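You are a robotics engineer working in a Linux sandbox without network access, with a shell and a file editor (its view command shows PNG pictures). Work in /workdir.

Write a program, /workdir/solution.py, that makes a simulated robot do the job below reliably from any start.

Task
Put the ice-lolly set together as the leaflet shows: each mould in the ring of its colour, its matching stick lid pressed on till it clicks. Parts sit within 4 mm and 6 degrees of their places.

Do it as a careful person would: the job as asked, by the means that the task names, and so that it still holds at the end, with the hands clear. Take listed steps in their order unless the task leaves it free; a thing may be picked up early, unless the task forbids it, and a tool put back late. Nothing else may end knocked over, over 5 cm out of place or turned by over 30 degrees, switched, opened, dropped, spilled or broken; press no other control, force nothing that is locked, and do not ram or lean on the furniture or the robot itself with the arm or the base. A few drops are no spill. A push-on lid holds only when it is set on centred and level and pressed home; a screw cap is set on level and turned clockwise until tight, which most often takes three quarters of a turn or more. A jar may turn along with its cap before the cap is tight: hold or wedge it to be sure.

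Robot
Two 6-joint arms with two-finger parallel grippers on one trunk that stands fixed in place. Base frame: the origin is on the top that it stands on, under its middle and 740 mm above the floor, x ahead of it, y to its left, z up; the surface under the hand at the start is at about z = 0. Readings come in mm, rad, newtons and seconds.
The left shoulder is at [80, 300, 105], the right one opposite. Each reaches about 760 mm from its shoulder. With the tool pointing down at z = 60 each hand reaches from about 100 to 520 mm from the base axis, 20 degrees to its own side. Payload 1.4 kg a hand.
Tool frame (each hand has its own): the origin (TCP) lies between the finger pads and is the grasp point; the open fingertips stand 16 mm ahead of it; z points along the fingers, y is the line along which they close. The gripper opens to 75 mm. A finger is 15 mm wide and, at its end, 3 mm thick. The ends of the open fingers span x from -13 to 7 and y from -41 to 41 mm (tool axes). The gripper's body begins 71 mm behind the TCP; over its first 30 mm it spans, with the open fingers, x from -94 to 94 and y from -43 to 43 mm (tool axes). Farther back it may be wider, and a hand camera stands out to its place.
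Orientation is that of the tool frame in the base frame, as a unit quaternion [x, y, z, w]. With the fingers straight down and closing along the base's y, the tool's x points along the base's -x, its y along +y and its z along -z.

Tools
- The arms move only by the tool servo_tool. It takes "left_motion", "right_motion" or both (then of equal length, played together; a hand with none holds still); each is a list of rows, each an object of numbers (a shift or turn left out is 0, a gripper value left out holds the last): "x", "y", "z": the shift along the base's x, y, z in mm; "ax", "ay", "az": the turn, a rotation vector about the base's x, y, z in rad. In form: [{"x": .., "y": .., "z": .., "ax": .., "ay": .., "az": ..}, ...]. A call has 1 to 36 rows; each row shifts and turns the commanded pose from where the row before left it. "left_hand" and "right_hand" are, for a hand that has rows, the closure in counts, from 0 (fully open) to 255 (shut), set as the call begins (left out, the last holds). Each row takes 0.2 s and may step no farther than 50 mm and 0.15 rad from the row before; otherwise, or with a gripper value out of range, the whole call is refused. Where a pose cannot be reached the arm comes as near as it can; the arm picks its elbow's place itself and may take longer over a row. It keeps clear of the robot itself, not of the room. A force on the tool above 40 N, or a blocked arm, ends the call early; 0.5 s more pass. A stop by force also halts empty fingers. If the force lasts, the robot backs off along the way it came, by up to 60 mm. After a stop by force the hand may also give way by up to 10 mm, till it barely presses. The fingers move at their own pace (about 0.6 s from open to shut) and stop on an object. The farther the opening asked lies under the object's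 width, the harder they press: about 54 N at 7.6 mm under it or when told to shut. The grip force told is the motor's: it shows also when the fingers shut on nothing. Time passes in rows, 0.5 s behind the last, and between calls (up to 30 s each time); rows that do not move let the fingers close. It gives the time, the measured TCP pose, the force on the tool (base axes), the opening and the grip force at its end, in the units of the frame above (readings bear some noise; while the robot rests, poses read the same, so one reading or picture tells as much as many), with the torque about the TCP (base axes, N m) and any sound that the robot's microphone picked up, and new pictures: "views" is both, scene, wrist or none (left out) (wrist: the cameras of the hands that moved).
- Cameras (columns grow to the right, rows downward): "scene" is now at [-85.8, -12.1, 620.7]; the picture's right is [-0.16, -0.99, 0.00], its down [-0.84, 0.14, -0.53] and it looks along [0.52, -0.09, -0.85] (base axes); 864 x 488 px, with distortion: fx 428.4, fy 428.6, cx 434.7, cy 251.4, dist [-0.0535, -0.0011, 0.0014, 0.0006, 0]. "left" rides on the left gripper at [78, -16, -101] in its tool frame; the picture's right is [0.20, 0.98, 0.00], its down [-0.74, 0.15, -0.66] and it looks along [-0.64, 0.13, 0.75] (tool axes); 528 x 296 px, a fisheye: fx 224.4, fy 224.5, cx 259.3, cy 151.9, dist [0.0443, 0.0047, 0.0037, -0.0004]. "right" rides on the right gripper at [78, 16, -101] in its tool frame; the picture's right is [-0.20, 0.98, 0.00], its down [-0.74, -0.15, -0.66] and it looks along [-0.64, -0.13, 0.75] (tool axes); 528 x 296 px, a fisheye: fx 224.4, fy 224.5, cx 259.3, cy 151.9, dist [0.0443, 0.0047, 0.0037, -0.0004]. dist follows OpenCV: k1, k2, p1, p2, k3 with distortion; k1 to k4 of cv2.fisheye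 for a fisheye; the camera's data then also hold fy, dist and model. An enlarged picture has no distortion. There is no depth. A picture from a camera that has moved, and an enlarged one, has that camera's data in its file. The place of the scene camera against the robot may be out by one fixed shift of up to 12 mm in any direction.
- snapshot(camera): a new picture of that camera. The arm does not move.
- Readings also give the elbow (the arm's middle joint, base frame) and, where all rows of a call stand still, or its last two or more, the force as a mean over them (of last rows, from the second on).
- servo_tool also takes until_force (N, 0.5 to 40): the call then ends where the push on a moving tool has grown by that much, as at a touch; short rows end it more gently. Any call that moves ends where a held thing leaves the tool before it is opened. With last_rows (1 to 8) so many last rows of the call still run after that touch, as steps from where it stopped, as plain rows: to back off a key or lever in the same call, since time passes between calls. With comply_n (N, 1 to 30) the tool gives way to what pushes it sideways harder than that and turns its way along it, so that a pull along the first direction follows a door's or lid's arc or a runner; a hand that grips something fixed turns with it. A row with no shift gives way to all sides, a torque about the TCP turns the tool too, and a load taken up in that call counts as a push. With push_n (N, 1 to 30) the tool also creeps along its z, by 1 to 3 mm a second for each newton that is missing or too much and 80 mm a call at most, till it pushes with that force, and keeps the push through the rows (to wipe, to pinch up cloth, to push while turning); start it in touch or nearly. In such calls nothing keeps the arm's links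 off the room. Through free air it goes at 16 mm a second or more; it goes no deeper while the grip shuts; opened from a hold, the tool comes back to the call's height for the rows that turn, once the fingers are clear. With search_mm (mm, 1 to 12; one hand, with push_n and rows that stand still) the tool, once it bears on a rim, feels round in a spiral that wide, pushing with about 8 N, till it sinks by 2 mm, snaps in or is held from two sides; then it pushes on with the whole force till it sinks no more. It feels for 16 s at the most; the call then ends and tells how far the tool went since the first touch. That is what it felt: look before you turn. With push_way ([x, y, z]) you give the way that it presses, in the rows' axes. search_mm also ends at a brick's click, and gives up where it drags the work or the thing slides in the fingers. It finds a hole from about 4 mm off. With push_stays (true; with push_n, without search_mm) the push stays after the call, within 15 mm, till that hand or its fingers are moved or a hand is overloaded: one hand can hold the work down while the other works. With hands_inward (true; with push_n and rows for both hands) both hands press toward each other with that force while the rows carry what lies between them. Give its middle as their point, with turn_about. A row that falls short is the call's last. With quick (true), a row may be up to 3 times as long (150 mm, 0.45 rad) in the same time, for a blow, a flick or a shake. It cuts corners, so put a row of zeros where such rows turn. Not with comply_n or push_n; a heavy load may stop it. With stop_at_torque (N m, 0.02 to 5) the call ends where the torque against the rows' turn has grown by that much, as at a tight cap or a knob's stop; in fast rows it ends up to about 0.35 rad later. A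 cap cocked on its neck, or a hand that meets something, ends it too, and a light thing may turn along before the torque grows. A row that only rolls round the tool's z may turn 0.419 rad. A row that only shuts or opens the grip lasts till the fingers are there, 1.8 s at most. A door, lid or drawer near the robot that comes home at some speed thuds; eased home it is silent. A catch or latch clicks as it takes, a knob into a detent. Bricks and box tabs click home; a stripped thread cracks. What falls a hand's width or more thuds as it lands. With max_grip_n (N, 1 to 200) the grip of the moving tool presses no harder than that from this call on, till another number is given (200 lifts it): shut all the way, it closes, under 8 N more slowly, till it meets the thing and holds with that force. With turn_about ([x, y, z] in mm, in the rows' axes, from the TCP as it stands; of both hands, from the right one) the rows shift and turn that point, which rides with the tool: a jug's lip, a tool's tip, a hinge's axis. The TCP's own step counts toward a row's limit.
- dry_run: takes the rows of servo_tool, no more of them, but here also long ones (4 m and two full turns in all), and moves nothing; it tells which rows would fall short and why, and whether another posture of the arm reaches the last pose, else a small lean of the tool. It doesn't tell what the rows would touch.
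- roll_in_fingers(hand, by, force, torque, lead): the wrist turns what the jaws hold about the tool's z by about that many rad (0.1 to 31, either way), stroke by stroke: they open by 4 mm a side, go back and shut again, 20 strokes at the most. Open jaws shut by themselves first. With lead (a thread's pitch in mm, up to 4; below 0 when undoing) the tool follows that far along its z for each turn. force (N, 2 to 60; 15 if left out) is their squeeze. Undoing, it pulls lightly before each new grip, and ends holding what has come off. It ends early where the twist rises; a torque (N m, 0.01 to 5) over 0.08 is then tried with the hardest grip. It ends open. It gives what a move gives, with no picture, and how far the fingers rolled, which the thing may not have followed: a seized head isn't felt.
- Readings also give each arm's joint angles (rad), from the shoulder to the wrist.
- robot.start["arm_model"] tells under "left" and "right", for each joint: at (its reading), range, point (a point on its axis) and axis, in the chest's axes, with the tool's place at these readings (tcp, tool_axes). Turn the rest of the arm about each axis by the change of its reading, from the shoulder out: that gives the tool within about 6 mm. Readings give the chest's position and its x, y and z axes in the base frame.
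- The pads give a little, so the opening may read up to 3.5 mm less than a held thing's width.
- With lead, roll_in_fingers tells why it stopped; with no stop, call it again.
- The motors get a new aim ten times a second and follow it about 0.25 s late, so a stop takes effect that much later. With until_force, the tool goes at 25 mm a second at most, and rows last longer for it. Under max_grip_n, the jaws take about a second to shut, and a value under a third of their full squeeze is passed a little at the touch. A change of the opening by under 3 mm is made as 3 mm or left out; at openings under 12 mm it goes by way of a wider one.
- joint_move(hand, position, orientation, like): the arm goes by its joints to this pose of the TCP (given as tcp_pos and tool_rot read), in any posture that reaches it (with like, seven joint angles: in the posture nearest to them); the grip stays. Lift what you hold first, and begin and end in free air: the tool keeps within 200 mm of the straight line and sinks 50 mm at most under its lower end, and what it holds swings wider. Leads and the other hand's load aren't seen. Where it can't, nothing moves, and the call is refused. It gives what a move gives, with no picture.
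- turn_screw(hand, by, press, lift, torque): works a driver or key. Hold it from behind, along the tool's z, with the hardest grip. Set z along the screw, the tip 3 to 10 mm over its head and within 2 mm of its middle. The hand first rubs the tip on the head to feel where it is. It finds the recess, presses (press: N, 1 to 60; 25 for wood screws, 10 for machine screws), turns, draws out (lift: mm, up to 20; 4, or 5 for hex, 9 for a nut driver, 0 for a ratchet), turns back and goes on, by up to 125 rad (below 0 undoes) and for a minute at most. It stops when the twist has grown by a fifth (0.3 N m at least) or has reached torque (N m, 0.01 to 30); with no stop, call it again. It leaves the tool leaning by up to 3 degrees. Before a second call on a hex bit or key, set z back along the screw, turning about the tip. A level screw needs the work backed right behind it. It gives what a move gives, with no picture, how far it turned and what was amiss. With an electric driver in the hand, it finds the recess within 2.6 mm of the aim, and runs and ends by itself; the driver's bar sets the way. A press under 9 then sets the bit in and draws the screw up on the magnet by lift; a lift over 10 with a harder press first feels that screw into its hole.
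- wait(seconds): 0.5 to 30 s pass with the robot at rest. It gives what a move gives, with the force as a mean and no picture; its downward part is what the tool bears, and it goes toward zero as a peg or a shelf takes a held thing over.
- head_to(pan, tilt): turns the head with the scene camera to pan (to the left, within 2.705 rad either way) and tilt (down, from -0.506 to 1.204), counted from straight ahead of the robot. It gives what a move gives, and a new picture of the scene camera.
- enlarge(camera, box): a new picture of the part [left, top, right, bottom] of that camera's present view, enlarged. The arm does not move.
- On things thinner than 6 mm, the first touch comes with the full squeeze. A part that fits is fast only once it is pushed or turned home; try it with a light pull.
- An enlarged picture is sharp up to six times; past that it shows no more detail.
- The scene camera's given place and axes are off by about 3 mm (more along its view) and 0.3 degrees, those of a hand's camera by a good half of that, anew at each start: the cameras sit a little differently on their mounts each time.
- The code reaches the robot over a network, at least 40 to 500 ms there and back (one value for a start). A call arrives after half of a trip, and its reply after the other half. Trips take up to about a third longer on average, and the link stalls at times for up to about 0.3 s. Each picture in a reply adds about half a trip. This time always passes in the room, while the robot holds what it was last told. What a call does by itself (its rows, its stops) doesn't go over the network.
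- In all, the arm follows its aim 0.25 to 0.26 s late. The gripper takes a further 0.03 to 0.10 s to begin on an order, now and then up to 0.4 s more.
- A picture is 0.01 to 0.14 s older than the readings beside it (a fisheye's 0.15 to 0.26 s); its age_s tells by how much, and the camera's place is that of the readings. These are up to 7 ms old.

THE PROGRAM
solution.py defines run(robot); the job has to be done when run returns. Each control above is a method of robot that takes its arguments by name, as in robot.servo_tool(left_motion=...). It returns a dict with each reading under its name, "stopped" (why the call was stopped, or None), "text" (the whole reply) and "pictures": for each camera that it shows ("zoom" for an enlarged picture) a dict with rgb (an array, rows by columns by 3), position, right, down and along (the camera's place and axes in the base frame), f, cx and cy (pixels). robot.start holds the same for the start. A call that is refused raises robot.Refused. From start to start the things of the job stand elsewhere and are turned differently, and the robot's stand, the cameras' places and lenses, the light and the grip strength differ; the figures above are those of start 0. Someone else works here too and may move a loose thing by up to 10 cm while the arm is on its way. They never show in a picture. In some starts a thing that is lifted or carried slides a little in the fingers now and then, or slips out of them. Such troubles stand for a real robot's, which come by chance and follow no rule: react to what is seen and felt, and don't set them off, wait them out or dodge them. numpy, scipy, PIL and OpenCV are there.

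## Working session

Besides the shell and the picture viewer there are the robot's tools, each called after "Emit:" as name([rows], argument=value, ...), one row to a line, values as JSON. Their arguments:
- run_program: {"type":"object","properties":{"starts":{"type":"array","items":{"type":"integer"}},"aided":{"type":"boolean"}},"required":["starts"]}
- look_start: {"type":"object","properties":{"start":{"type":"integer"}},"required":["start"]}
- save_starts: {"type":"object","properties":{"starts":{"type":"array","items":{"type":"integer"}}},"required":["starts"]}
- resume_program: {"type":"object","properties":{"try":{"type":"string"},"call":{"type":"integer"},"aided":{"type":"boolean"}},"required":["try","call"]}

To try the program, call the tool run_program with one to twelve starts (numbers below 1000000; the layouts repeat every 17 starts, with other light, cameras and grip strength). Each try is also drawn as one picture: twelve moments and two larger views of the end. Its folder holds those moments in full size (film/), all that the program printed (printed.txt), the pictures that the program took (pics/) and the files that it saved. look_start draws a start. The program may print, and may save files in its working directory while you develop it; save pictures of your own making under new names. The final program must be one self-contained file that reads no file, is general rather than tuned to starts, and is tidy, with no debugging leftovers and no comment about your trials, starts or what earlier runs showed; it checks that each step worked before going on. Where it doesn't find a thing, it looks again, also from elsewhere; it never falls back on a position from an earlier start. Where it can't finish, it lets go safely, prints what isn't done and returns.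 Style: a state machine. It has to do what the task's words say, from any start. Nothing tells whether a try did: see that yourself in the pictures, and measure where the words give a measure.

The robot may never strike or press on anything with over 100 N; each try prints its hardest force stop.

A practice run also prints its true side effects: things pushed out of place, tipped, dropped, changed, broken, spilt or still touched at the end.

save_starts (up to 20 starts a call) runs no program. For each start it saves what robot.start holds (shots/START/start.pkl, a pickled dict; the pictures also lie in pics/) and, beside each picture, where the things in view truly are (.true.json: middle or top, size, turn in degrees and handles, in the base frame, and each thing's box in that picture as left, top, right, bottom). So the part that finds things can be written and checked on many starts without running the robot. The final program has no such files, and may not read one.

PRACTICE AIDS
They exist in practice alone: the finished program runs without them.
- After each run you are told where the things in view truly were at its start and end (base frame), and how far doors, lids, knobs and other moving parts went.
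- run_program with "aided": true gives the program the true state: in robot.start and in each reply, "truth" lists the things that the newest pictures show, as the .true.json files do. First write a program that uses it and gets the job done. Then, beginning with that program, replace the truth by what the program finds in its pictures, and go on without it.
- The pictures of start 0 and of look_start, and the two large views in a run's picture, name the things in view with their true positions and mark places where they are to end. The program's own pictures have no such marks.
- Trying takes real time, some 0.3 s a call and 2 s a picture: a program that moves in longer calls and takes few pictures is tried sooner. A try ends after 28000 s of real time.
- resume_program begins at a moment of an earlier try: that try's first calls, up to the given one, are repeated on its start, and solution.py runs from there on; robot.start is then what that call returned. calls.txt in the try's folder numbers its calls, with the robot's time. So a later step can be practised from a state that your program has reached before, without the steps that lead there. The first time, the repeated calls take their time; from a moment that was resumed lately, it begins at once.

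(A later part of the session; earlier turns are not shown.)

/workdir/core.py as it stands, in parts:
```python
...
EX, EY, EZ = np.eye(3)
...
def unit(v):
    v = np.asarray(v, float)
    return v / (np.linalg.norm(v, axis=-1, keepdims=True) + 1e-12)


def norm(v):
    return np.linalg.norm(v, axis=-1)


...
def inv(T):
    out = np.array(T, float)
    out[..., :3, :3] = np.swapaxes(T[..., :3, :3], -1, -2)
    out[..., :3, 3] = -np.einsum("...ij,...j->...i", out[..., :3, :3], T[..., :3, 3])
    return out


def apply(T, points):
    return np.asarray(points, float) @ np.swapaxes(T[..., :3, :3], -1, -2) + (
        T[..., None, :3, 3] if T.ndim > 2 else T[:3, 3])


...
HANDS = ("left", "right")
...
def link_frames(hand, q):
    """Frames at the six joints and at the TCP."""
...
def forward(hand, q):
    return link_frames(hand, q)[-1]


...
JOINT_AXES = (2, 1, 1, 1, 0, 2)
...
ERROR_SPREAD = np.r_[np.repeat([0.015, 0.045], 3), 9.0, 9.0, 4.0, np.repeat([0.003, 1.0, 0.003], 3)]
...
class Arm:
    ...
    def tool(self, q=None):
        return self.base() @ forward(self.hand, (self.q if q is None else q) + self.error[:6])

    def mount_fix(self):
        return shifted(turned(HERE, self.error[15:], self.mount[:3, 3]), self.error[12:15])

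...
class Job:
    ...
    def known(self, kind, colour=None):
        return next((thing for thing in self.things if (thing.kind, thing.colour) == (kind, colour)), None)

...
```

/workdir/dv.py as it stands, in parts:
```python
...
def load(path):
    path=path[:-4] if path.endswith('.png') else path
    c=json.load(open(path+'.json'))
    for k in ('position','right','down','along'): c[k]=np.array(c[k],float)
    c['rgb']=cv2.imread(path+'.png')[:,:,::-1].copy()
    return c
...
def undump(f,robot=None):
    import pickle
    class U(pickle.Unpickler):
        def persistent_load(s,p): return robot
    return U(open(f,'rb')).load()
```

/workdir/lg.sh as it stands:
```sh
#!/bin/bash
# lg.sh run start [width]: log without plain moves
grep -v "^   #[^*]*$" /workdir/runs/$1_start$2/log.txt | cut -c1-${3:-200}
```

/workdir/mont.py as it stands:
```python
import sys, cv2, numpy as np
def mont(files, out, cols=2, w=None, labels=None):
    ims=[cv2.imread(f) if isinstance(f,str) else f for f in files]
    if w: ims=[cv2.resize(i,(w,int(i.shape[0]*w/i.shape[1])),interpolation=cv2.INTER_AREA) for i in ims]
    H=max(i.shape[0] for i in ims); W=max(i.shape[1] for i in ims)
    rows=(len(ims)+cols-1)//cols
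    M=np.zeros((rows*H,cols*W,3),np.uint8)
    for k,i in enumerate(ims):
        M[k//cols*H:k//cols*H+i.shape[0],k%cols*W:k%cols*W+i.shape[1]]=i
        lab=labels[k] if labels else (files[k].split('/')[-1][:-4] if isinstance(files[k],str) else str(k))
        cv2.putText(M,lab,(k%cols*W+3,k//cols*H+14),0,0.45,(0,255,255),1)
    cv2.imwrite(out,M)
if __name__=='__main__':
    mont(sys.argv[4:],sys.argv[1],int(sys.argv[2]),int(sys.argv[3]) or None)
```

View /workdir/v/m1.png

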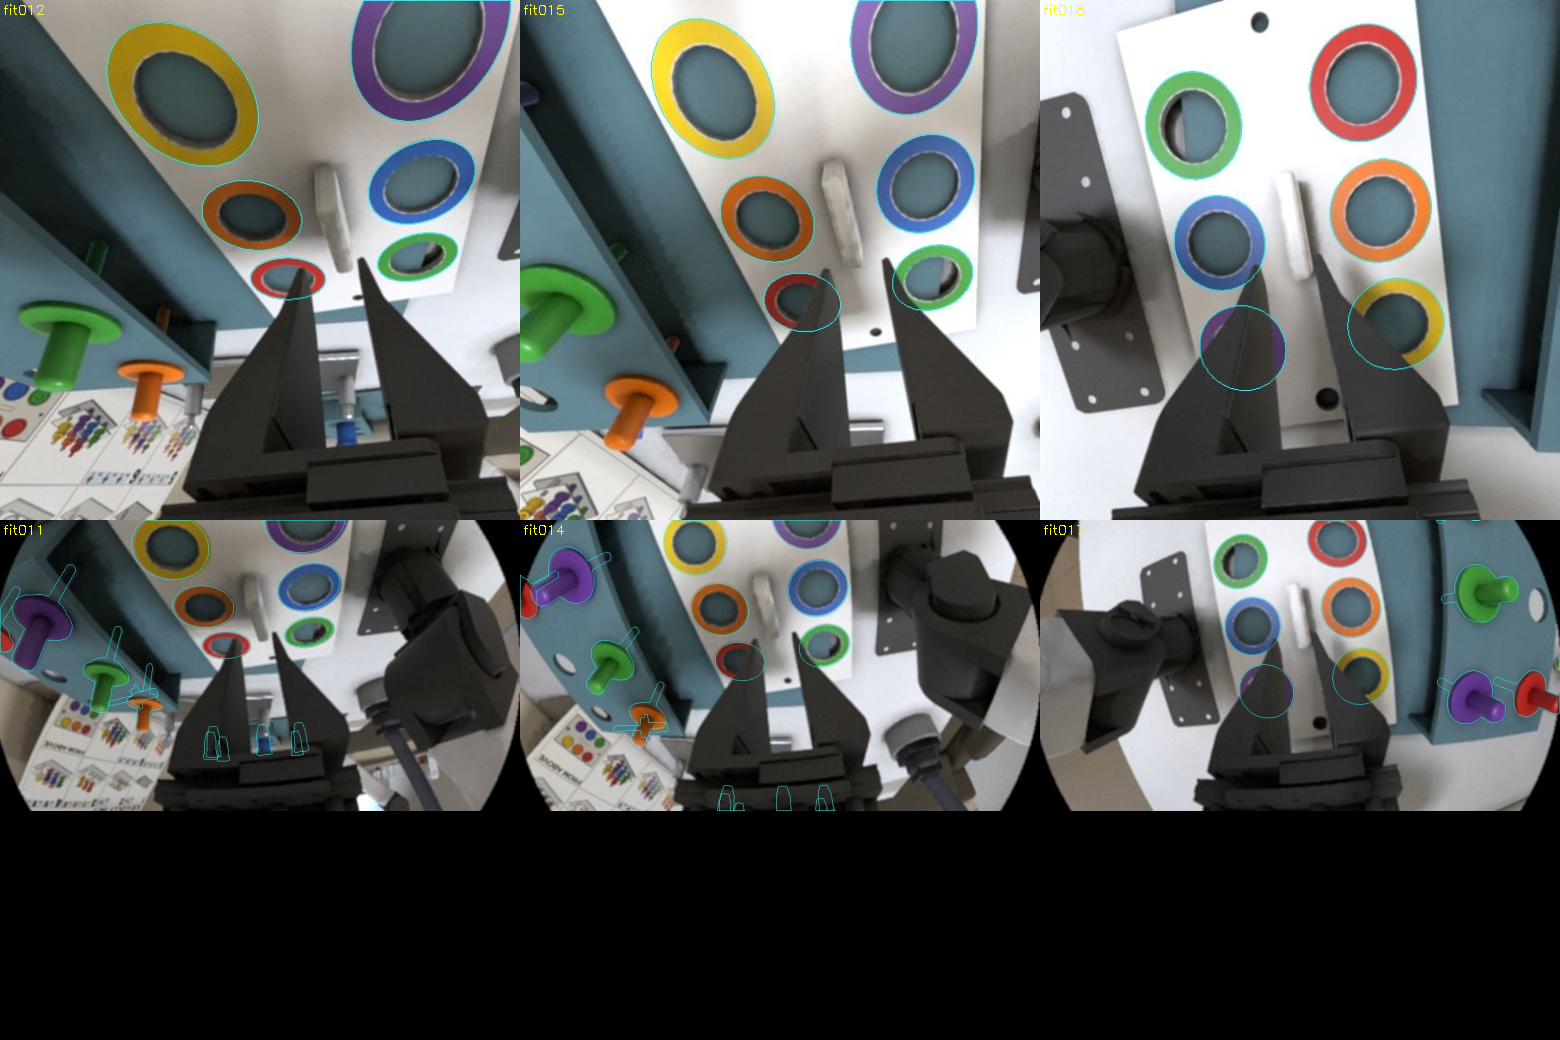

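```bash
cd /workdir && cat dv.py | head -80; cat > t1.py <<'E'
import sys; sys.path.insert(0,'/workdir')
from core import *
from dv import undump
np.set_printoptions(precision=2,suppress=True,linewidth=200)
J=undump('runs/021_start3/trouble_42.pkl',None)
print(J.take.tool, J.take.part_T, J.part.T, J.arm.tool(), J.way_back,sep='\n')
J0=undump('runs/021_start3/state_36_choose.pkl',None)
print(J0.known('plate').T)
E
python3 t1.py
```

```text
import json, cv2, numpy as np
def load(path):
    path=path[:-4] if path.endswith('.png') else path
    c=json.load(open(path+'.json'))
    for k in ('position','right','down','along'): c[k]=np.array(c[k],float)
    c['rgb']=cv2.imread(path+'.png')[:,:,::-1].copy()
    return c
def proj(c,P):
    d=np.asarray(P,float)-c['position']
    x,y,z=d@c['right'],d@c['down'],d@c['along']
    m=c.get('model')
    if m=='fisheye':
        r=np.hypot(x,y)+1e-9; t=np.arctan2(r,z); k=c['dist']
        s=t*(1+k[0]*t**2+k[1]*t**4+k[2]*t**6+k[3]*t**8)/r; x,y=x*s,y*s
    else:
        x,y=x/z,y/z
        if m:
            k=c['dist']; r=x*x+y*y; s=1+k[0]*r+k[1]*r*r+k[4]*r**3
            x,y=x*s+2*k[2]*x*y+k[3]*(r+2*x*x),y*s+k[2]*(r+2*y*y)+2*k[3]*x*y
    return np.stack([c['cx']+c['f']*x,c['cy']+c.get('fy',c['f'])*y],-1)
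def rect(c,o,ex,ey,w,h,s):
    X,Y=np.meshgrid((np.arange(int(w*s))+.5)/s-w/2,(np.arange(int(h*s))+.5)/s-h/2)
    uv=proj(c,np.array(o)+X[...,None]*np.array(ex)-Y[...,None]*np.array(ey)).astype(np.float32)
    return cv2.remap(c['rgb'],uv[...,0],uv[...,1],cv2.INTER_CUBIC)
def grid(im,w,h,s,step=10):
    im=im.copy()
    for x in range(-(int(w/2)//step)*step,int(w/2)+1,step):
        u=int((x+w/2)*s); cv2.line(im,(u,0),(u,8),(255,255,0),1); cv2.putText(im,str(x),(u-10,20),0,0.35,(255,255,0),1)
        for y in range(-(int(h/2)//step)*step,int(h/2)+1,step):
            v=int((h/2-y)*s); cv2.circle(im,(u,v),1,(0,255,255),-1)
    for y in range(-(int(h/2)//step)*step,int(h/2)+1,step):
        v=int((h/2-y)*s); cv2.putText(im,str(y),(2,v+4),0,0.35,(255,255,0),1)
    return im
def save(f,rgb): cv2.imwrite(f,np.ascontiguousarray(rgb[:,:,::-1]))
def overlay(view, items, scale=1, pts=None):
    im=np.clip(view.image*200,0,255).astype(np.uint8)
    im=cv2.resize(im,None,fx=scale,fy=scale,interpolation=cv2.INTER_CUBIC)
    for shape,T in items:
        m=np.zeros(im.shape[:2],np.uint8)
        for rim in shape.corners(T,64):
            uv=(np.clip(view.project(rim),-3e3,3e3)+.5)*scale-.5
            cv2.fillConvexPoly(m,cv2.convexHull(np.round(uv*8).astype(np.int32)),1,shift=3)
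        cv2.drawContours(im,cv2.findContours(m,cv2.RETR_EXTERNAL,cv2.CHAIN_APPROX_NONE)[0],-1,(0,255,255),1)
    return np.ascontiguousarray(im[:,:,::-1])
def truth(s):
    T={}
    for cam in ('left','right','scene'):
        for o in json.load(open(f'/workdir/shots/{s}/pics/000_{cam}.true.json'))['things']: T[o['name']]=o
    return T
def undump(f,robot=None):
    import pickle
    class U(pickle.Unpickler):
        def persistent_load(s,p): return robot
    return U(open(f,'rb')).load()
[[  -0.     -1.     -0.01  203.69]
 [  -0.92   -0.      0.39 -302.23]
 [  -0.39    0.01   -0.92   33.5 ]
 [   0.      0.      0.      1.  ]]
[[   0.      1.     -0.    204.44]
 [  -1.      0.      0.   -302.67]
 [   0.      0.      1.     13.45]
 [   0.      0.      0.      1.  ]]
[[   0.      1.      0.01  203.52]
 [  -1.      0.     -0.01 -302.07]
 [  -0.01   -0.01    1.     13.5 ]
 [   0.      0.      0.      1.  ]]
[[  -0.     -1.     -0.02  197.81]
 [  -0.93   -0.01    0.36 -311.45]
 [  -0.36    0.02   -0.93   58.38]
 [   0.      0.      0.      1.  ]]
[array([[  -0.  ,   -1.  ,   -0.01,  203.62],
       [  -0.92,   -0.  ,    0.39, -323.26],
       [  -0.39,    0.01,   -0.92,   84.32],
       [   0.  ,    0.  ,    0.  ,    1.  ]])]
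[[   0.      1.     -0.    204.44]
 [  -1.      0.      0.   -302.67]
 [   0.      0.      1.     13.45]
 [   0.      0.      0.      1.  ]]
```

```bash
cd /workdir && cat > t1.py <<'E'
import sys,json; sys.path.insert(0,'/workdir')
from core import *
np.set_printoptions(precision=3,suppress=True,linewidth=200)
for r in ('018','021'):
    L=[json.loads(l) for l in open(f'runs/{r}_start3/track.txt')]
    k=[i for i,l in enumerate(L) if l[1]=='glide'][0]
    for l in L[k-1:k+1]:
        print(r,l[1],np.array(l[4]),np.array(l[5]),forward('right',np.array(l[4]))[:3,3],forward('right',np.array(l[5]))[:3,3])
E
python3 t1.py; python3 mont.py v/m1.png 2 600 runs/018_start3/fit012.jpg runs/021_start3/fit012.jpg; diff <(python3 -c "
import json;print(json.dumps(json.load(open('/workdir/runs/018_start3/pics/000_right.json'))))") <(python3 -c "
import json;print(json.dumps(json.load(open('/workdir/runs/021_start3/pics/000_right.json'))))"); ls runs/021_start3/pics | head -5
```

```text
018 sweep [-0.305 -0.497  2.327  1.381 -0.322 -1.983] [-0.304 -0.497  2.328  1.375 -0.313 -1.976] [ 204.37  -330.323   87.171] [ 204.937 -332.032   86.844]
018 glide [-0.158 -0.504  2.531  1.142 -0.342 -1.823] [-0.155 -0.499  2.529  1.141 -0.332 -1.833] [ 203.842 -306.897   37.033] [ 204.525 -308.288   36.82 ]
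021 sweep [-0.305 -0.497  2.327  1.38  -0.324 -1.981] [-0.304 -0.503  2.33   1.377 -0.32  -1.97 ] [ 204.672 -329.938   87.286] [ 204.197 -330.648   87.174]
021 glide [-0.159 -0.505  2.531  1.142 -0.342 -1.823] [-0.195 -0.527  2.44   1.278 -0.307 -1.864] [ 203.802 -307.031   37.162] [ 198.086 -316.887   62.022]
000_left.json
000_left.png
000_right.json
000_right.png
000_scene.json
```

View /workdir/v/m1.png

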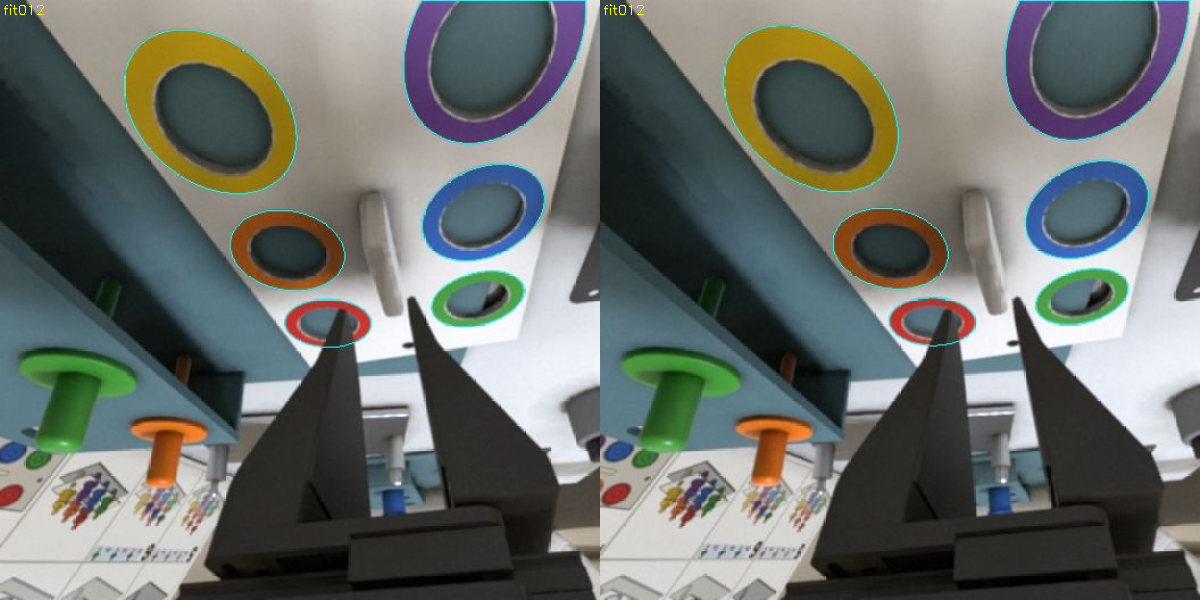

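```bash
cd /workdir && cat tau.py | head -30; cat > t1.py <<'E'
import sys,json,glob; sys.path.insert(0,'/workdir')
from core import *
np.set_printoptions(precision=1,suppress=True,linewidth=200)
for f in sorted(glob.glob('runs/021_start*/track.txt')):
    L=[json.loads(l) for l in open(f)]
    for hand in HANDS:
        M=[l for l in L if l[0]==hand]
        rows={}
        for a,b in zip(M,M[1:]):
            d=np.array(b[4])-np.array(a[4]); e=np.array(b[4])-np.array(b[5])
            if b[1] in('glide',) and norm(forward(hand,np.array(b[4]))[:3,3]-forward(hand,np.array(b[5]))[:3,3])<9:
                for j in range(6):
                    if abs(d[j])>0.02: rows.setdefault(j,[]).append((np.sign(d[j]),e[j],d[j]))
        if len(rows)==6:
            print(f,hand)
            for j in range(6):
                r=np.array(rows[j]); A=np.c_[r[:,0],np.ones(len(r))]; c=np.linalg.lstsq(A,r[:,1],rcond=None)[0]
                print('  joint',j,len(r),'lag mrad',c*1000,'sd',round(np.std(r[:,1]-A@c)*1000,1))
E
python3 t1.py
```

```text
import sys,json
from core import *
np.set_printoptions(precision=3,suppress=True,linewidth=200)
for l in open(sys.argv[1]):
    h,who,held,q0,qc,q,F,T=json.loads(l); q=np.array(q); fr=link_frames(h,q); p=fr[-1][:3,3]
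    tau=[(np.cross(p-f[:3,3],-np.array(F))/1000-np.array(T))@f[:3,a] for f,a in zip(fr,JOINT_AXES)]
    if who=='ramp': print('q',q[1:4],'dq',np.array(qc)-q,'tau',np.array(tau))
runs/021_start14/track.txt left
  joint 0 5 lag mrad [1.6 4.9] sd 3.3
  joint 1 8 lag mrad [ 7.3 -1.3] sd 3.2
  joint 2 21 lag mrad [3.7 6.5] sd 6.2
  joint 3 22 lag mrad [ 9.9 -4.5] sd 5.8
  joint 4 4 lag mrad [13.2 -1.2] sd 1.3
  joint 5 5 lag mrad [8.6 3.8] sd 5.4
runs/021_start14/track.txt right
  joint 0 3 lag mrad [-4.1  4.1] sd 7.4
  joint 1 4 lag mrad [ 5.2 -0.4] sd 2.3
  joint 2 7 lag mrad [ 3.3 -0.9] sd 2.9
  joint 3 7 lag mrad [12.3 -2.3] sd 7.1
  joint 4 1 lag mrad [ 3.1 -3.1] sd 0.0
  joint 5 3 lag mrad [ 0.9 -0.9] sd 7.5
runs/021_start3/track.txt right
  joint 0 8 lag mrad [-2.7  2.7] sd 8.3
  joint 1 1 lag mrad [-4.7 -4.7] sd 0.0
  joint 2 9 lag mrad [-1.8  1.8] sd 6.7
  joint 3 9 lag mrad [-4.2 -4.2] sd 5.4
  joint 4 3 lag mrad [10.4  4.9] sd 0.4
  joint 5 8 lag mrad [-2.6  2.6] sd 6.3
runs/021_start6/track.txt right
  joint 0 2 lag mrad [-0.2 -0.2] sd 0.9
  joint 1 2 lag mrad [ 1.7 -1.7] sd 9.7
  joint 2 2 lag mrad [ 4.9 -4.9] sd 3.9
  joint 3 2 lag mrad [-2.1 -2.1] sd 11.9
  joint 4 2 lag mrad [-4.4  4.4] sd 5.4
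  joint 5 2 lag mrad [3.7 3.7] sd 4.6
runs/021_start8/track.txt left
  joint 0 2 lag mrad [ 2.1 -0.9] sd 0.0
  joint 1 6 lag mrad [ 6.8 -0.9] sd 4.2
  joint 2 13 lag mrad [1.6 3.3] sd 5.7
  joint 3 14 lag mrad [10.7 -3.1] sd 4.2
  joint 4 1 lag mrad [ 2.8 -2.8] sd 0.0
  joint 5 2 lag mrad [9.6 2.3] sd 0.0
runs/021_start8/track.txt right
  joint 0 2 lag mrad [-0.7 -0.7] sd 1.0
  joint 1 2 lag mrad [ 1. -1.] sd 3.1
  joint 2 5 lag mrad [ 5.  -1.3] sd 5.3
  joint 3 5 lag mrad [13.  -3.1] sd 6.2
  joint 4 1 lag mrad [7.7 7.7] sd 0.0
  joint 5 2 lag mrad [3.6 3.6] sd 2.0
```

```bash
cd /workdir && ./lg.sh 021 14 190 | sed -n '14,110p' | grep -v "^PRINT"
```

```text
> choose  call 37
  PLAN plate [ 222.4 -384.6   13.4] t0 right w8.0 lean 30 at [ 0.  0. 20.] to SEAT t0 ways [[-4, 27, 48]] [[0, 0, 34]] [[0, 0, 34]] [[2, -27, 48]] cpu 0.2
> reach plate call 37
  fit11 learn right doubt 7 miss 1.0 marks +8 q [-0.1 -0.5  2.4  1.1  0.5  1.3] err [-0.4 -0.4  0.   1.  -0.  -2. ] [ 5.4  3.2 -3.8]
  fit12 reach plate at [ 222.6 -385.1   13.9] t0.7 moved [ 0.2 -0.5  0.5] 0.8d n=750 share=0.80 | vs truth [ 0.6 -0.1 -0.1] t0
> grasp plate call 41
  fit13 measure_hold plate at [ 226.2 -387.    47.8] t0.6 moved [ 1.  -2.1  1.8] 0.5d n=825 share=0.73 | vs truth [ 1.2  0.  -0.2] t0
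> carry plate call 46
  fit14 measure_hold plate at [268.2 -56.5  88.4] t1.1 moved [ 0.2  0.4 -1. ] 0.0d n=724 share=0.72 | vs truth [2.2 1.5 2.4] t2
> seat_plate plate call 49
  fit15 seat_plate plate at [267.6 -54.5  78.9] t0.8 moved [-3.3 -1.9 -1.5] 0.9d n=813 share=0.80 | vs truth [-0.4 -0.5  0.9] t1
  fit16 seat_plate plate at [269.2 -51.8  81.6] t0.1 moved [-4.  -0.9 -1.5] 0.9d n=833 share=0.80 | vs truth [0.2 0.2 0.6] t0
  fit17 seat_plate plate at [269.2 -52.1  80.2] t0.3 moved [-4.5 -0.8 -1.8] 1.0d n=844 share=0.80 | vs truth [-0.8 -0.1  1.2] t0
  fit18 measure_hold plate at [273.9 -49.5  61.9] t1.1 moved [ 0.  -0.1  0.2] 0.1d n=678 share=0.74 | vs truth [2.9 1.5 2.9] t0
> release plate call 61
> verify plate call 63
  fit19 verify plate at [271.3 -52.3  55.9] t0.1 moved [ 1.4  0.5 -0.1] 0.2d n=1018 share=0.97 | vs truth [ 0.3 -0.3 -0.1] t0
  VERIFIED plate [271.3 -52.3  55.9] t0
> check  call 65
> choose  call 66
  PLAN yellow mould [217.7 326.3  50.9] t1 left w42.0 lean 30 at [ 0.  0. -7.] to SEAT t0 ways [[-15, 23, 48]] [[0, 0, 34]] [[0, 0, 66]] [[-15, 23, 48]] cpu 0.1
> reach yellow mould call 66
  fit20 learn left doubt 7 miss 1.9 marks +4 q [ 0.6 -0.4  2.1  1.5  0.5  1.6] err [ 0.9  0.1 -0.4 -2.3  2.5 -1.3] [-9.7  4.   1.4]
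  fit21 reach yellow mould at [217.6 326.4  94.8] t1.4 moved [-0.6 -0.3  1.4] 1.5d n=211 share=0.98 | vs truth [-0.1  1.1  1.3] t0
> grasp yellow mould call 70
  fit22 measure_hold yellow mould at [217.  326.8 127.2] t1.5 moved [-0.7  0.5  0.1] 0.4d n=141 share=0.82 | vs truth [0.7 1.9 1.7] t1
> carry yellow mould call 75
  fit23 measure_hold yellow mould at [ 317.1 -113.6  163.6] t0.2 moved [-0.3  0.3 -0. ] 0.5d n=105 share=0.66 | vs truth [1.9 0.5 6.1] t1
> seat_mould yellow mould call 77
  fit24 measure_hold yellow mould at [ 322.2 -115.2  152. ] t0.8 moved [ 0.3  0.1 -1. ] 0.3d n=121 share=0.67 | vs truth [2.5 1.3 6.5] t1
  fit25 seat_mould plate at [273.2 -52.4  62.8] t0.7 moved [ 1.9 -0.1  7. ] 0.9d n=318 share=0.79 | vs truth [ 2.2 -0.4  6.8] t0
> release yellow mould call 87
> verify yellow mould call 89
  fit26 verify yellow mould at [ 320.3 -112.3   95.7] t0.3 moved [-0.6  1.4 -1. ] 0.4d n=85 share=0.86 | vs truth [ 1.2 -0.5 -1.8] t0
  VERIFIED yellow mould [ 320.2 -112.5   53.2] t0
> check  call 91
> choose  call 92
  PLAN orange mould [477.  109.2  42.3] t1 left w42.0 lean 30 at [ 0.  0. -7.] to SEAT t0 ways [[-26, 8, 48]] [[0, 0, 34]] [[0, 0, 66]] [[-15, 23, 48]] cpu 0.1
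> reach orange mould call 92
  fit27 learn left doubt 7 miss 2.0 marks +4 q [-0.5  0.4  1.4  0.9 -0.1 -0.1] err [ 1.   0.4 -0.4 -2.4  2.5 -1.2] [-9.7  3.8  2.2]
  fit28 reach orange mould at [479.  108.7  85.1] t1.4 moved [ 1.5 -0.6  0.2] 0.7d n=117 share=0.78 | vs truth [ 2.  -0.3 -0.4] t0
!! reach Trouble('the orange mould is not where it was')
> recover orange mould call 96
> survey  call 96
> choose  call 106
> inspect orange mould call 106
  fit29 learn right doubt 7 miss inf marks +2 q [ 0.5  0.7  1.2  0.7 -0.6  0.4] err [-0.2  0.3  0.1  0.8  0.  -1.7] [ 5.4  2.4 -2.5]
  found orange mould [478.9 111.4  43.1] t1
> choose  call 109
  PLAN orange mould [478.9 111.4  43.1] t1 right w42.0 lean 45 at [ 0.  0. -7.] to SEAT t0 ways [[-26, -28, 40]] [[0, 0, 34]] [[0, 0, 66]] [[-18, -35, 39]] cpu 0.1
> reach orange mould call 109
  fit30 learn right doubt 7 miss 3.5 marks +3 q [ 0.8  0.5  1.3  0.5 -0.   0. ] err [-0.2  0.4  0.   0.8  0.  -1.6] [ 5.5  1.9 -2.6]
  fit31 reach orange mould at [479.6 110.7  86. ] t1.7 moved [-0.  -1.   0.5] 0.6d n=133 share=0.86 | vs truth [2.4 1.4 0.6] t0
!! reach Trouble('the orange mould is not where it was')
> recover orange mould call 113
> survey  call 113
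> choose  call 123
> inspect orange mould call 123
  fit32 learn right doubt 7 miss inf marks +1 q [ 1.1  0.6  1.6 -0.2  0.9 -1.2] err [-0.2  0.4 -0.1  0.9 -0.  -1.7] [ 5.3  2.1 -2.7]
  found orange mould [477.3 110.3  40.1] t2
> choose  call 126
  PLAN orange mould [477.3 110.3  40.1] t2 right w42.0 lean 45 at [ 0. -0. -7.] to SEAT t0 ways [[-26, -28, 40]] [[0, 0, 34]] [[0, 0, 66]] [[-18, -35, 39]] cpu 0.1
> reach orange mould call 126
  fit33 learn right doubt 7 miss 2.2 marks +3 q [ 0.8  0.5  1.3  0.5 -0.1 -0. ] err [-0.2  0.5 -0.1  0.9 -0.  -1.7] [ 5.4  1.8 -2.9]
  fit34 reach orange mould at [479.7 110.5  83.9] t1.8 moved [1.2 0.4 1.4] 0.6d n=141 share=0.92 | vs truth [ 2.4  1.2 -1.6] t0
!! reach Trouble('the orange mould is not where it was')
> recover orange mould call 130
> survey  call 130
> choose  call 140
> inspect orange mould call 140
  fit35 learn left doubt 7 miss inf marks +2 q [-0.6 -0.1  2.2  0.3  0.   1.5] err [ 1.   0.4 -0.4 -2.4  2.5 -1.2] [-9.7  3.8  2.2]
  found orange mould [478.4 108.1  43.1] t1
> choose  call 143
  PLAN orange mould [478.4 108.1  43.1] t1 left w42.0 lean 30 at [-0.  0. -7.] to SEAT t0 ways [[-23, 14, 48]] [[0, 0, 34]] [[0, 0, 66]] [[-15, 23, 48]] cpu 0.1
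> reach orange mould call 143
  fit36 learn left doubt 7 miss 1.8 marks +3 q [-0.4  0.4  1.4  0.9  0.   0.2] err [ 0.9  0.4 -0.4 -2.3  2.5 -1.3] [-9.8  4.1  2.3]
  fit37 reach orange mould at [479.6 109.8  84.6] t0.9 moved [ 0.7  1.9 -1. ] 0.8d n=164 share=0.78 | vs truth [ 3.1  0.4 -0.9] t0
!! reach Trouble('the orange mould is not where it was')
> recover orange mould call 147
> survey  call 147
> choose  call 157
> inspect orange mould call 157
  fit38 learn left doubt 7 miss 1.0 marks +3 q [-0.6  0.3  1.5  0.9 -0.3 -0.7] err [ 0.9  0.4 -0.3 -2.4  2.5 -1.3] [-9.8  4.2  2.5]
  found orange mould [477.2 108.   42.8] t1
> choose  call 160
  PLAN orange mould [477.2 108.   42.8] t1 left w42.0 lean 30 at [ 0.  0. -7.] to SEAT t0 ways [[-23, 14, 48]] [[0, 0, 34]] [[0, 0, 66]] [[-15, 23, 48]] cpu 0.1
> reach orange mould call 160
  fit39 learn left doubt 7 miss 1.4 marks +3 q [-0.4  0.4  1.4  0.9  0.   0.1] err [ 0.9  0.4 -0.3 -2.4  2.5 -1.3] [-9.9  4.4  2.7]
  fit40 reach orange mould at [479.1 109.5  85.1] t1.3 moved [ 0.9  1.  -0.2] 0.6d n=174 share=0.83 | vs truth [ 2.1  0.5 -0.4] t0
!! reach Trouble('the orange mould is not where it was')
> recover orange mould call 164
> survey  call 164
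```

```bash
cd /workdir && ./lg.sh 021 8 190 | grep -A3 "reach orange" | head -12; python3 mont.py v/m1.png 4 390 runs/021_start14/fit028.jpg runs/021_start14/fit031.jpg runs/021_start14/fit037.jpg runs/021_start14/fit021.jpg; ls runs/021_start14/pics | sed -n '60,90p' | tr '\n' ' '
```

```text
> reach orange mould call 87
  fit25 learn left doubt 7 miss 3.4 marks +6 q [-0.3 -0.1  2.   0.7  0.   0.1] err [ 0.2 -0.2  0.6  3.7  0.3 -0.6] [17.4 -0.4 -1.4]
  fit26 reach orange mould at [396.7 185.5  92.7] t0.4 moved [-0.2 -1.3 -0.2] 0.2d n=168 share=0.80 | vs truth [ 1.4 -0.7 -0.8] t0
!! reach Trouble('the orange mould is not where it was')
PRINT reach: the orange mould is not where it was
> recover orange mould call 91
--
> reach orange mould call 104
  fit28 learn left doubt 7 miss 1.8 marks +6 q [-0.3 -0.1  2.   0.8  0.   0.1] err [ 0.2 -0.2  0.6  3.6  0.2 -0.5] [17.  -0.3 -1.6]
  fit29 reach orange mould at [397.2 186.8  93.1] t0.7 moved [0.6 0.2 0.3] 0.2d n=178 share=0.85 | vs truth [ 1.6  0.7 -0.4] t0
!! reach Trouble('the orange mould is not where it was')
PRINT reach: the orange mould is not where it was
072_zoom.png 075_zoom.json 075_zoom.png 077_zoom.json 077_zoom.png 082_zoom.json 082_zoom.png 083_scene.json 083_scene.png 087_left.json 087_left.png 088_zoom.json 088_zoom.png 093_zoom.json 093_zoom.png 096_zoom.json 096_zoom.png 101_zoom.json 101_zoom.png 111_zoom.json 111_zoom.png 112_scene.json 112_scene.png 115_left.json 115_left.png 116_zoom.json 116_zoom.png 119_zoom.json 119_zoom.png 120_zoom.json 120_zoom.png 
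```

View /workdir/v/m1.png

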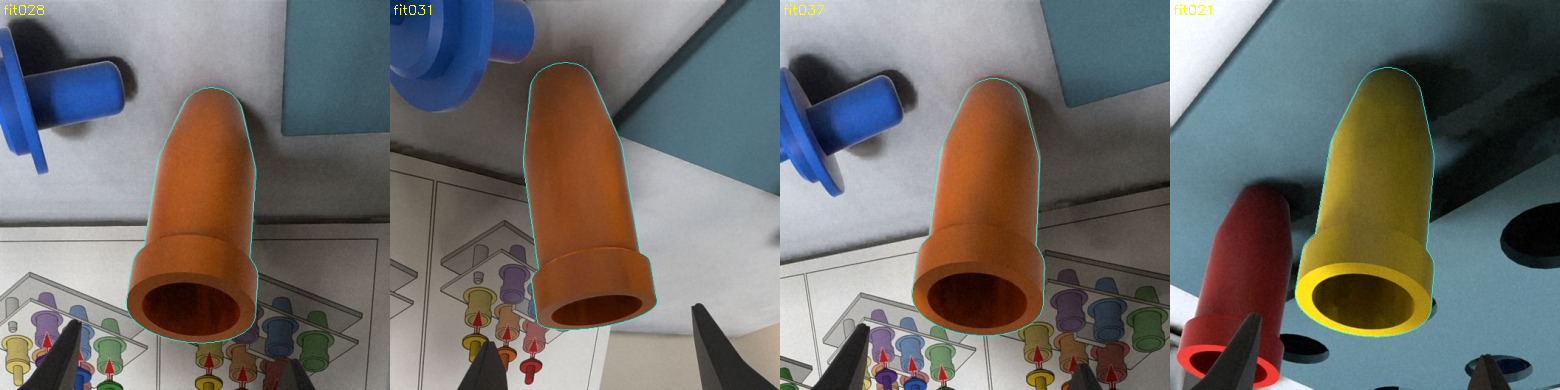

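```bash
cd /workdir && cat > t1.py <<'E'
import sys,json,glob; sys.path.insert(0,'/workdir')
from core import *
from dv import undump
np.set_printoptions(precision=2,suppress=True,linewidth=200)
def torque(hand,q):
    fr=link_frames(hand,q); masses=[(1,(0,0,200),1.0),(2,(-60,0,200),1.0),(6,(-30,0,-130),1.2)]
    out=[]
    for j,(f,a) in enumerate(zip(fr,JOINT_AXES)):
        t=0*q[...,0]
        for k,c,m in masses:
            if k>=j:
                p=fr[k][...,:3,:]@(*c,1); t=t+np.sum(np.cross(p-f[...,:3,3],-9.8*m*EZ)*f[...,:3,a],-1)/1000
        out.append(t)
    return np.stack(out,-1)
for d in sorted(glob.glob('runs/021_start*')):
    f=max(glob.glob(d+'/*.pkl'),key=lambda s:int(s.split('/')[-1].split('_')[1].split('.')[0]))
    J=undump(f)
    for arm in J.arms:
        q,seen,known=(np.array(c) for c in zip(*arm.marks))
        # thin out repeats
        sight=seen-arm.mount[:3,3]; ray,dn=unit(sight),1+0.025*norm(sight); tq=torque(arm.hand,q)
        def mis(e,sag,raw=False):
            arm.error=e[:18]
            qq=q+sag*tq*e[18:24]
            miss=apply(inv(arm.tool(qq)@arm.mount_fix()),known[:,None])[:,0]-seen
            al=np.sum(miss*ray,1); m=np.c_[(miss-al[:,None]*ray)/1.5,al/dn]
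            if raw: return norm(m[:,:3])*1.5,al
            return np.r_[(m/(1+norm(m)[:,None]**2/2)**.25).ravel(),e/SP]
        SP=np.r_[ERROR_SPREAD,1e-6,.005,.005,.02,.02,.02]
        for sag in (0,1):
            e=least_squares(mis,np.zeros(24),x_scale=SP,args=(sag,)).x
            a,b=mis(e,sag,True)
            print(d[-7:],arm.hand,len(q),'sag',sag,'lateral med/90',np.percentile(a,[50,90]),'depth',np.percentile(abs(b),[50,90]),'c mrad/Nm',e[18:]*1000,np.degrees(e[:6]),e[6:9])
E
python3 t1.py
```

```text
start14 left 130 sag 0 lateral med/90 [1.03 2.18] depth [1.38 3.  ] c mrad/Nm [0. 0. 0. 0. 0. 0.] [ 0.77  0.45 -0.05 -2.43  2.38 -1.53] [-7.4   4.14  2.02]
start14 left 130 sag 1 lateral med/90 [0.95 1.94] depth [1.24 2.83] c mrad/Nm [ 0.    1.06 -0.44  9.1   8.93  5.77] [ 0.75 -0.19  0.05 -2.41  2.3  -1.58] [-7.05  3.72  1.16]
start14 right 75 sag 0 lateral med/90 [0.94 1.92] depth [1.25 2.98] c mrad/Nm [0. 0. 0. 0. 0. 0.] [-0.14  0.51 -0.07  0.94 -0.01 -1.7 ] [ 5.72  1.57 -3.33]
start14 right 75 sag 1 lateral med/90 [0.85 1.86] depth [0.99 2.67] c mrad/Nm [0.   0.85 1.47 4.18 7.49 4.81] [-0.19 -0.19 -0.42  0.99 -0.04 -1.84] [ 5.63  1.92 -3.58]
_start3 left 19 sag 0 lateral med/90 [0.38 1.19] depth [1.56 2.52] c mrad/Nm [0. 0. 0. 0. 0. 0.] [ 0.58  0.04 -0.01 -0.86  2.72 -2.86] [-2.75  6.7  -0.56]
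_start3 left 19 sag 1 lateral med/90 [0.36 0.99] depth [1.5  2.66] c mrad/Nm [ 0.    0.4  -0.4  -7.42  6.63 -1.01] [ 0.54 -0.12  0.05 -0.5   2.68 -2.85] [-1.99  6.31 -0.94]
_start3 right 122 sag 0 lateral med/90 [0.86 1.64] depth [1.31 2.97] c mrad/Nm [0. 0. 0. 0. 0. 0.] [-1.02 -0.39 -0.41  3.89 -2.87  3.52] [14.58 -3.28 -6.73]
_start3 right 122 sag 1 lateral med/90 [0.72 1.52] depth [1.37 3.07] c mrad/Nm [-0.   -0.74 -1.19  8.71 13.4   3.45] [-0.99 -0.28  0.5   3.32 -2.91  3.57] [14.7  -3.76 -3.  ]
_start6 left 21 sag 0 lateral med/90 [0.6  1.21] depth [2.39 5.34] c mrad/Nm [0. 0. 0. 0. 0. 0.] [-0.51  0.1  -0.63  0.1  -1.76 -0.17] [-3.03 -1.09 -1.4 ]
_start6 left 21 sag 1 lateral med/90 [0.44 0.76] depth [2.09 4.76] c mrad/Nm [ 0.   -0.03 -0.71 12.48 -0.77 -0.42] [-0.34  0.16 -0.13 -0.45 -1.56  0.02] [-3.42 -0.79  0.9 ]
_start6 right 98 sag 0 lateral med/90 [0.55 1.21] depth [0.92 2.62] c mrad/Nm [0. 0. 0. 0. 0. 0.] [-0.2   0.16 -0.13 -2.37 -0.78  1.66] [-9.75 -0.74 -0.49]
_start6 right 98 sag 1 lateral med/90 [0.49 0.91] depth [1.   2.27] c mrad/Nm [ 0.    0.37 -1.14 10.14 28.69  3.66] [-0.26 -0.16  0.19 -2.24 -0.73  1.58] [-8.81 -0.48  0.83]
_start8 left 133 sag 0 lateral med/90 [0.9  2.06] depth [1.19 2.69] c mrad/Nm [0. 0. 0. 0. 0. 0.] [ 0.06  0.06  0.6   3.63  0.14 -0.49] [17.79 -0.32 -0.79]
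_start8 left 133 sag 1 lateral med/90 [0.9  1.99] depth [1.25 2.7 ] c mrad/Nm [ 0.    0.2  -0.33  1.46 -1.08  3.01] [ 0.06 -0.09  0.69  3.65  0.16 -0.49] [17.87 -0.19 -1.35]
_start8 right 48 sag 0 lateral med/90 [0.71 1.71] depth [1.03 4.04] c mrad/Nm [0. 0. 0. 0. 0. 0.] [-0.21  0.04 -0.71  1.54 -1.43 -1.28] [ 4.36 -1.19 -5.1 ]
_start8 right 48 sag 1 lateral med/90 [0.51 1.06] depth [1.11 3.6 ] c mrad/Nm [ 0.    0.4   1.43 12.26 11.28  2.41] [-0.29 -0.3  -0.35  0.6  -1.36 -1.27] [ 3.31 -0.46 -0.35]
```

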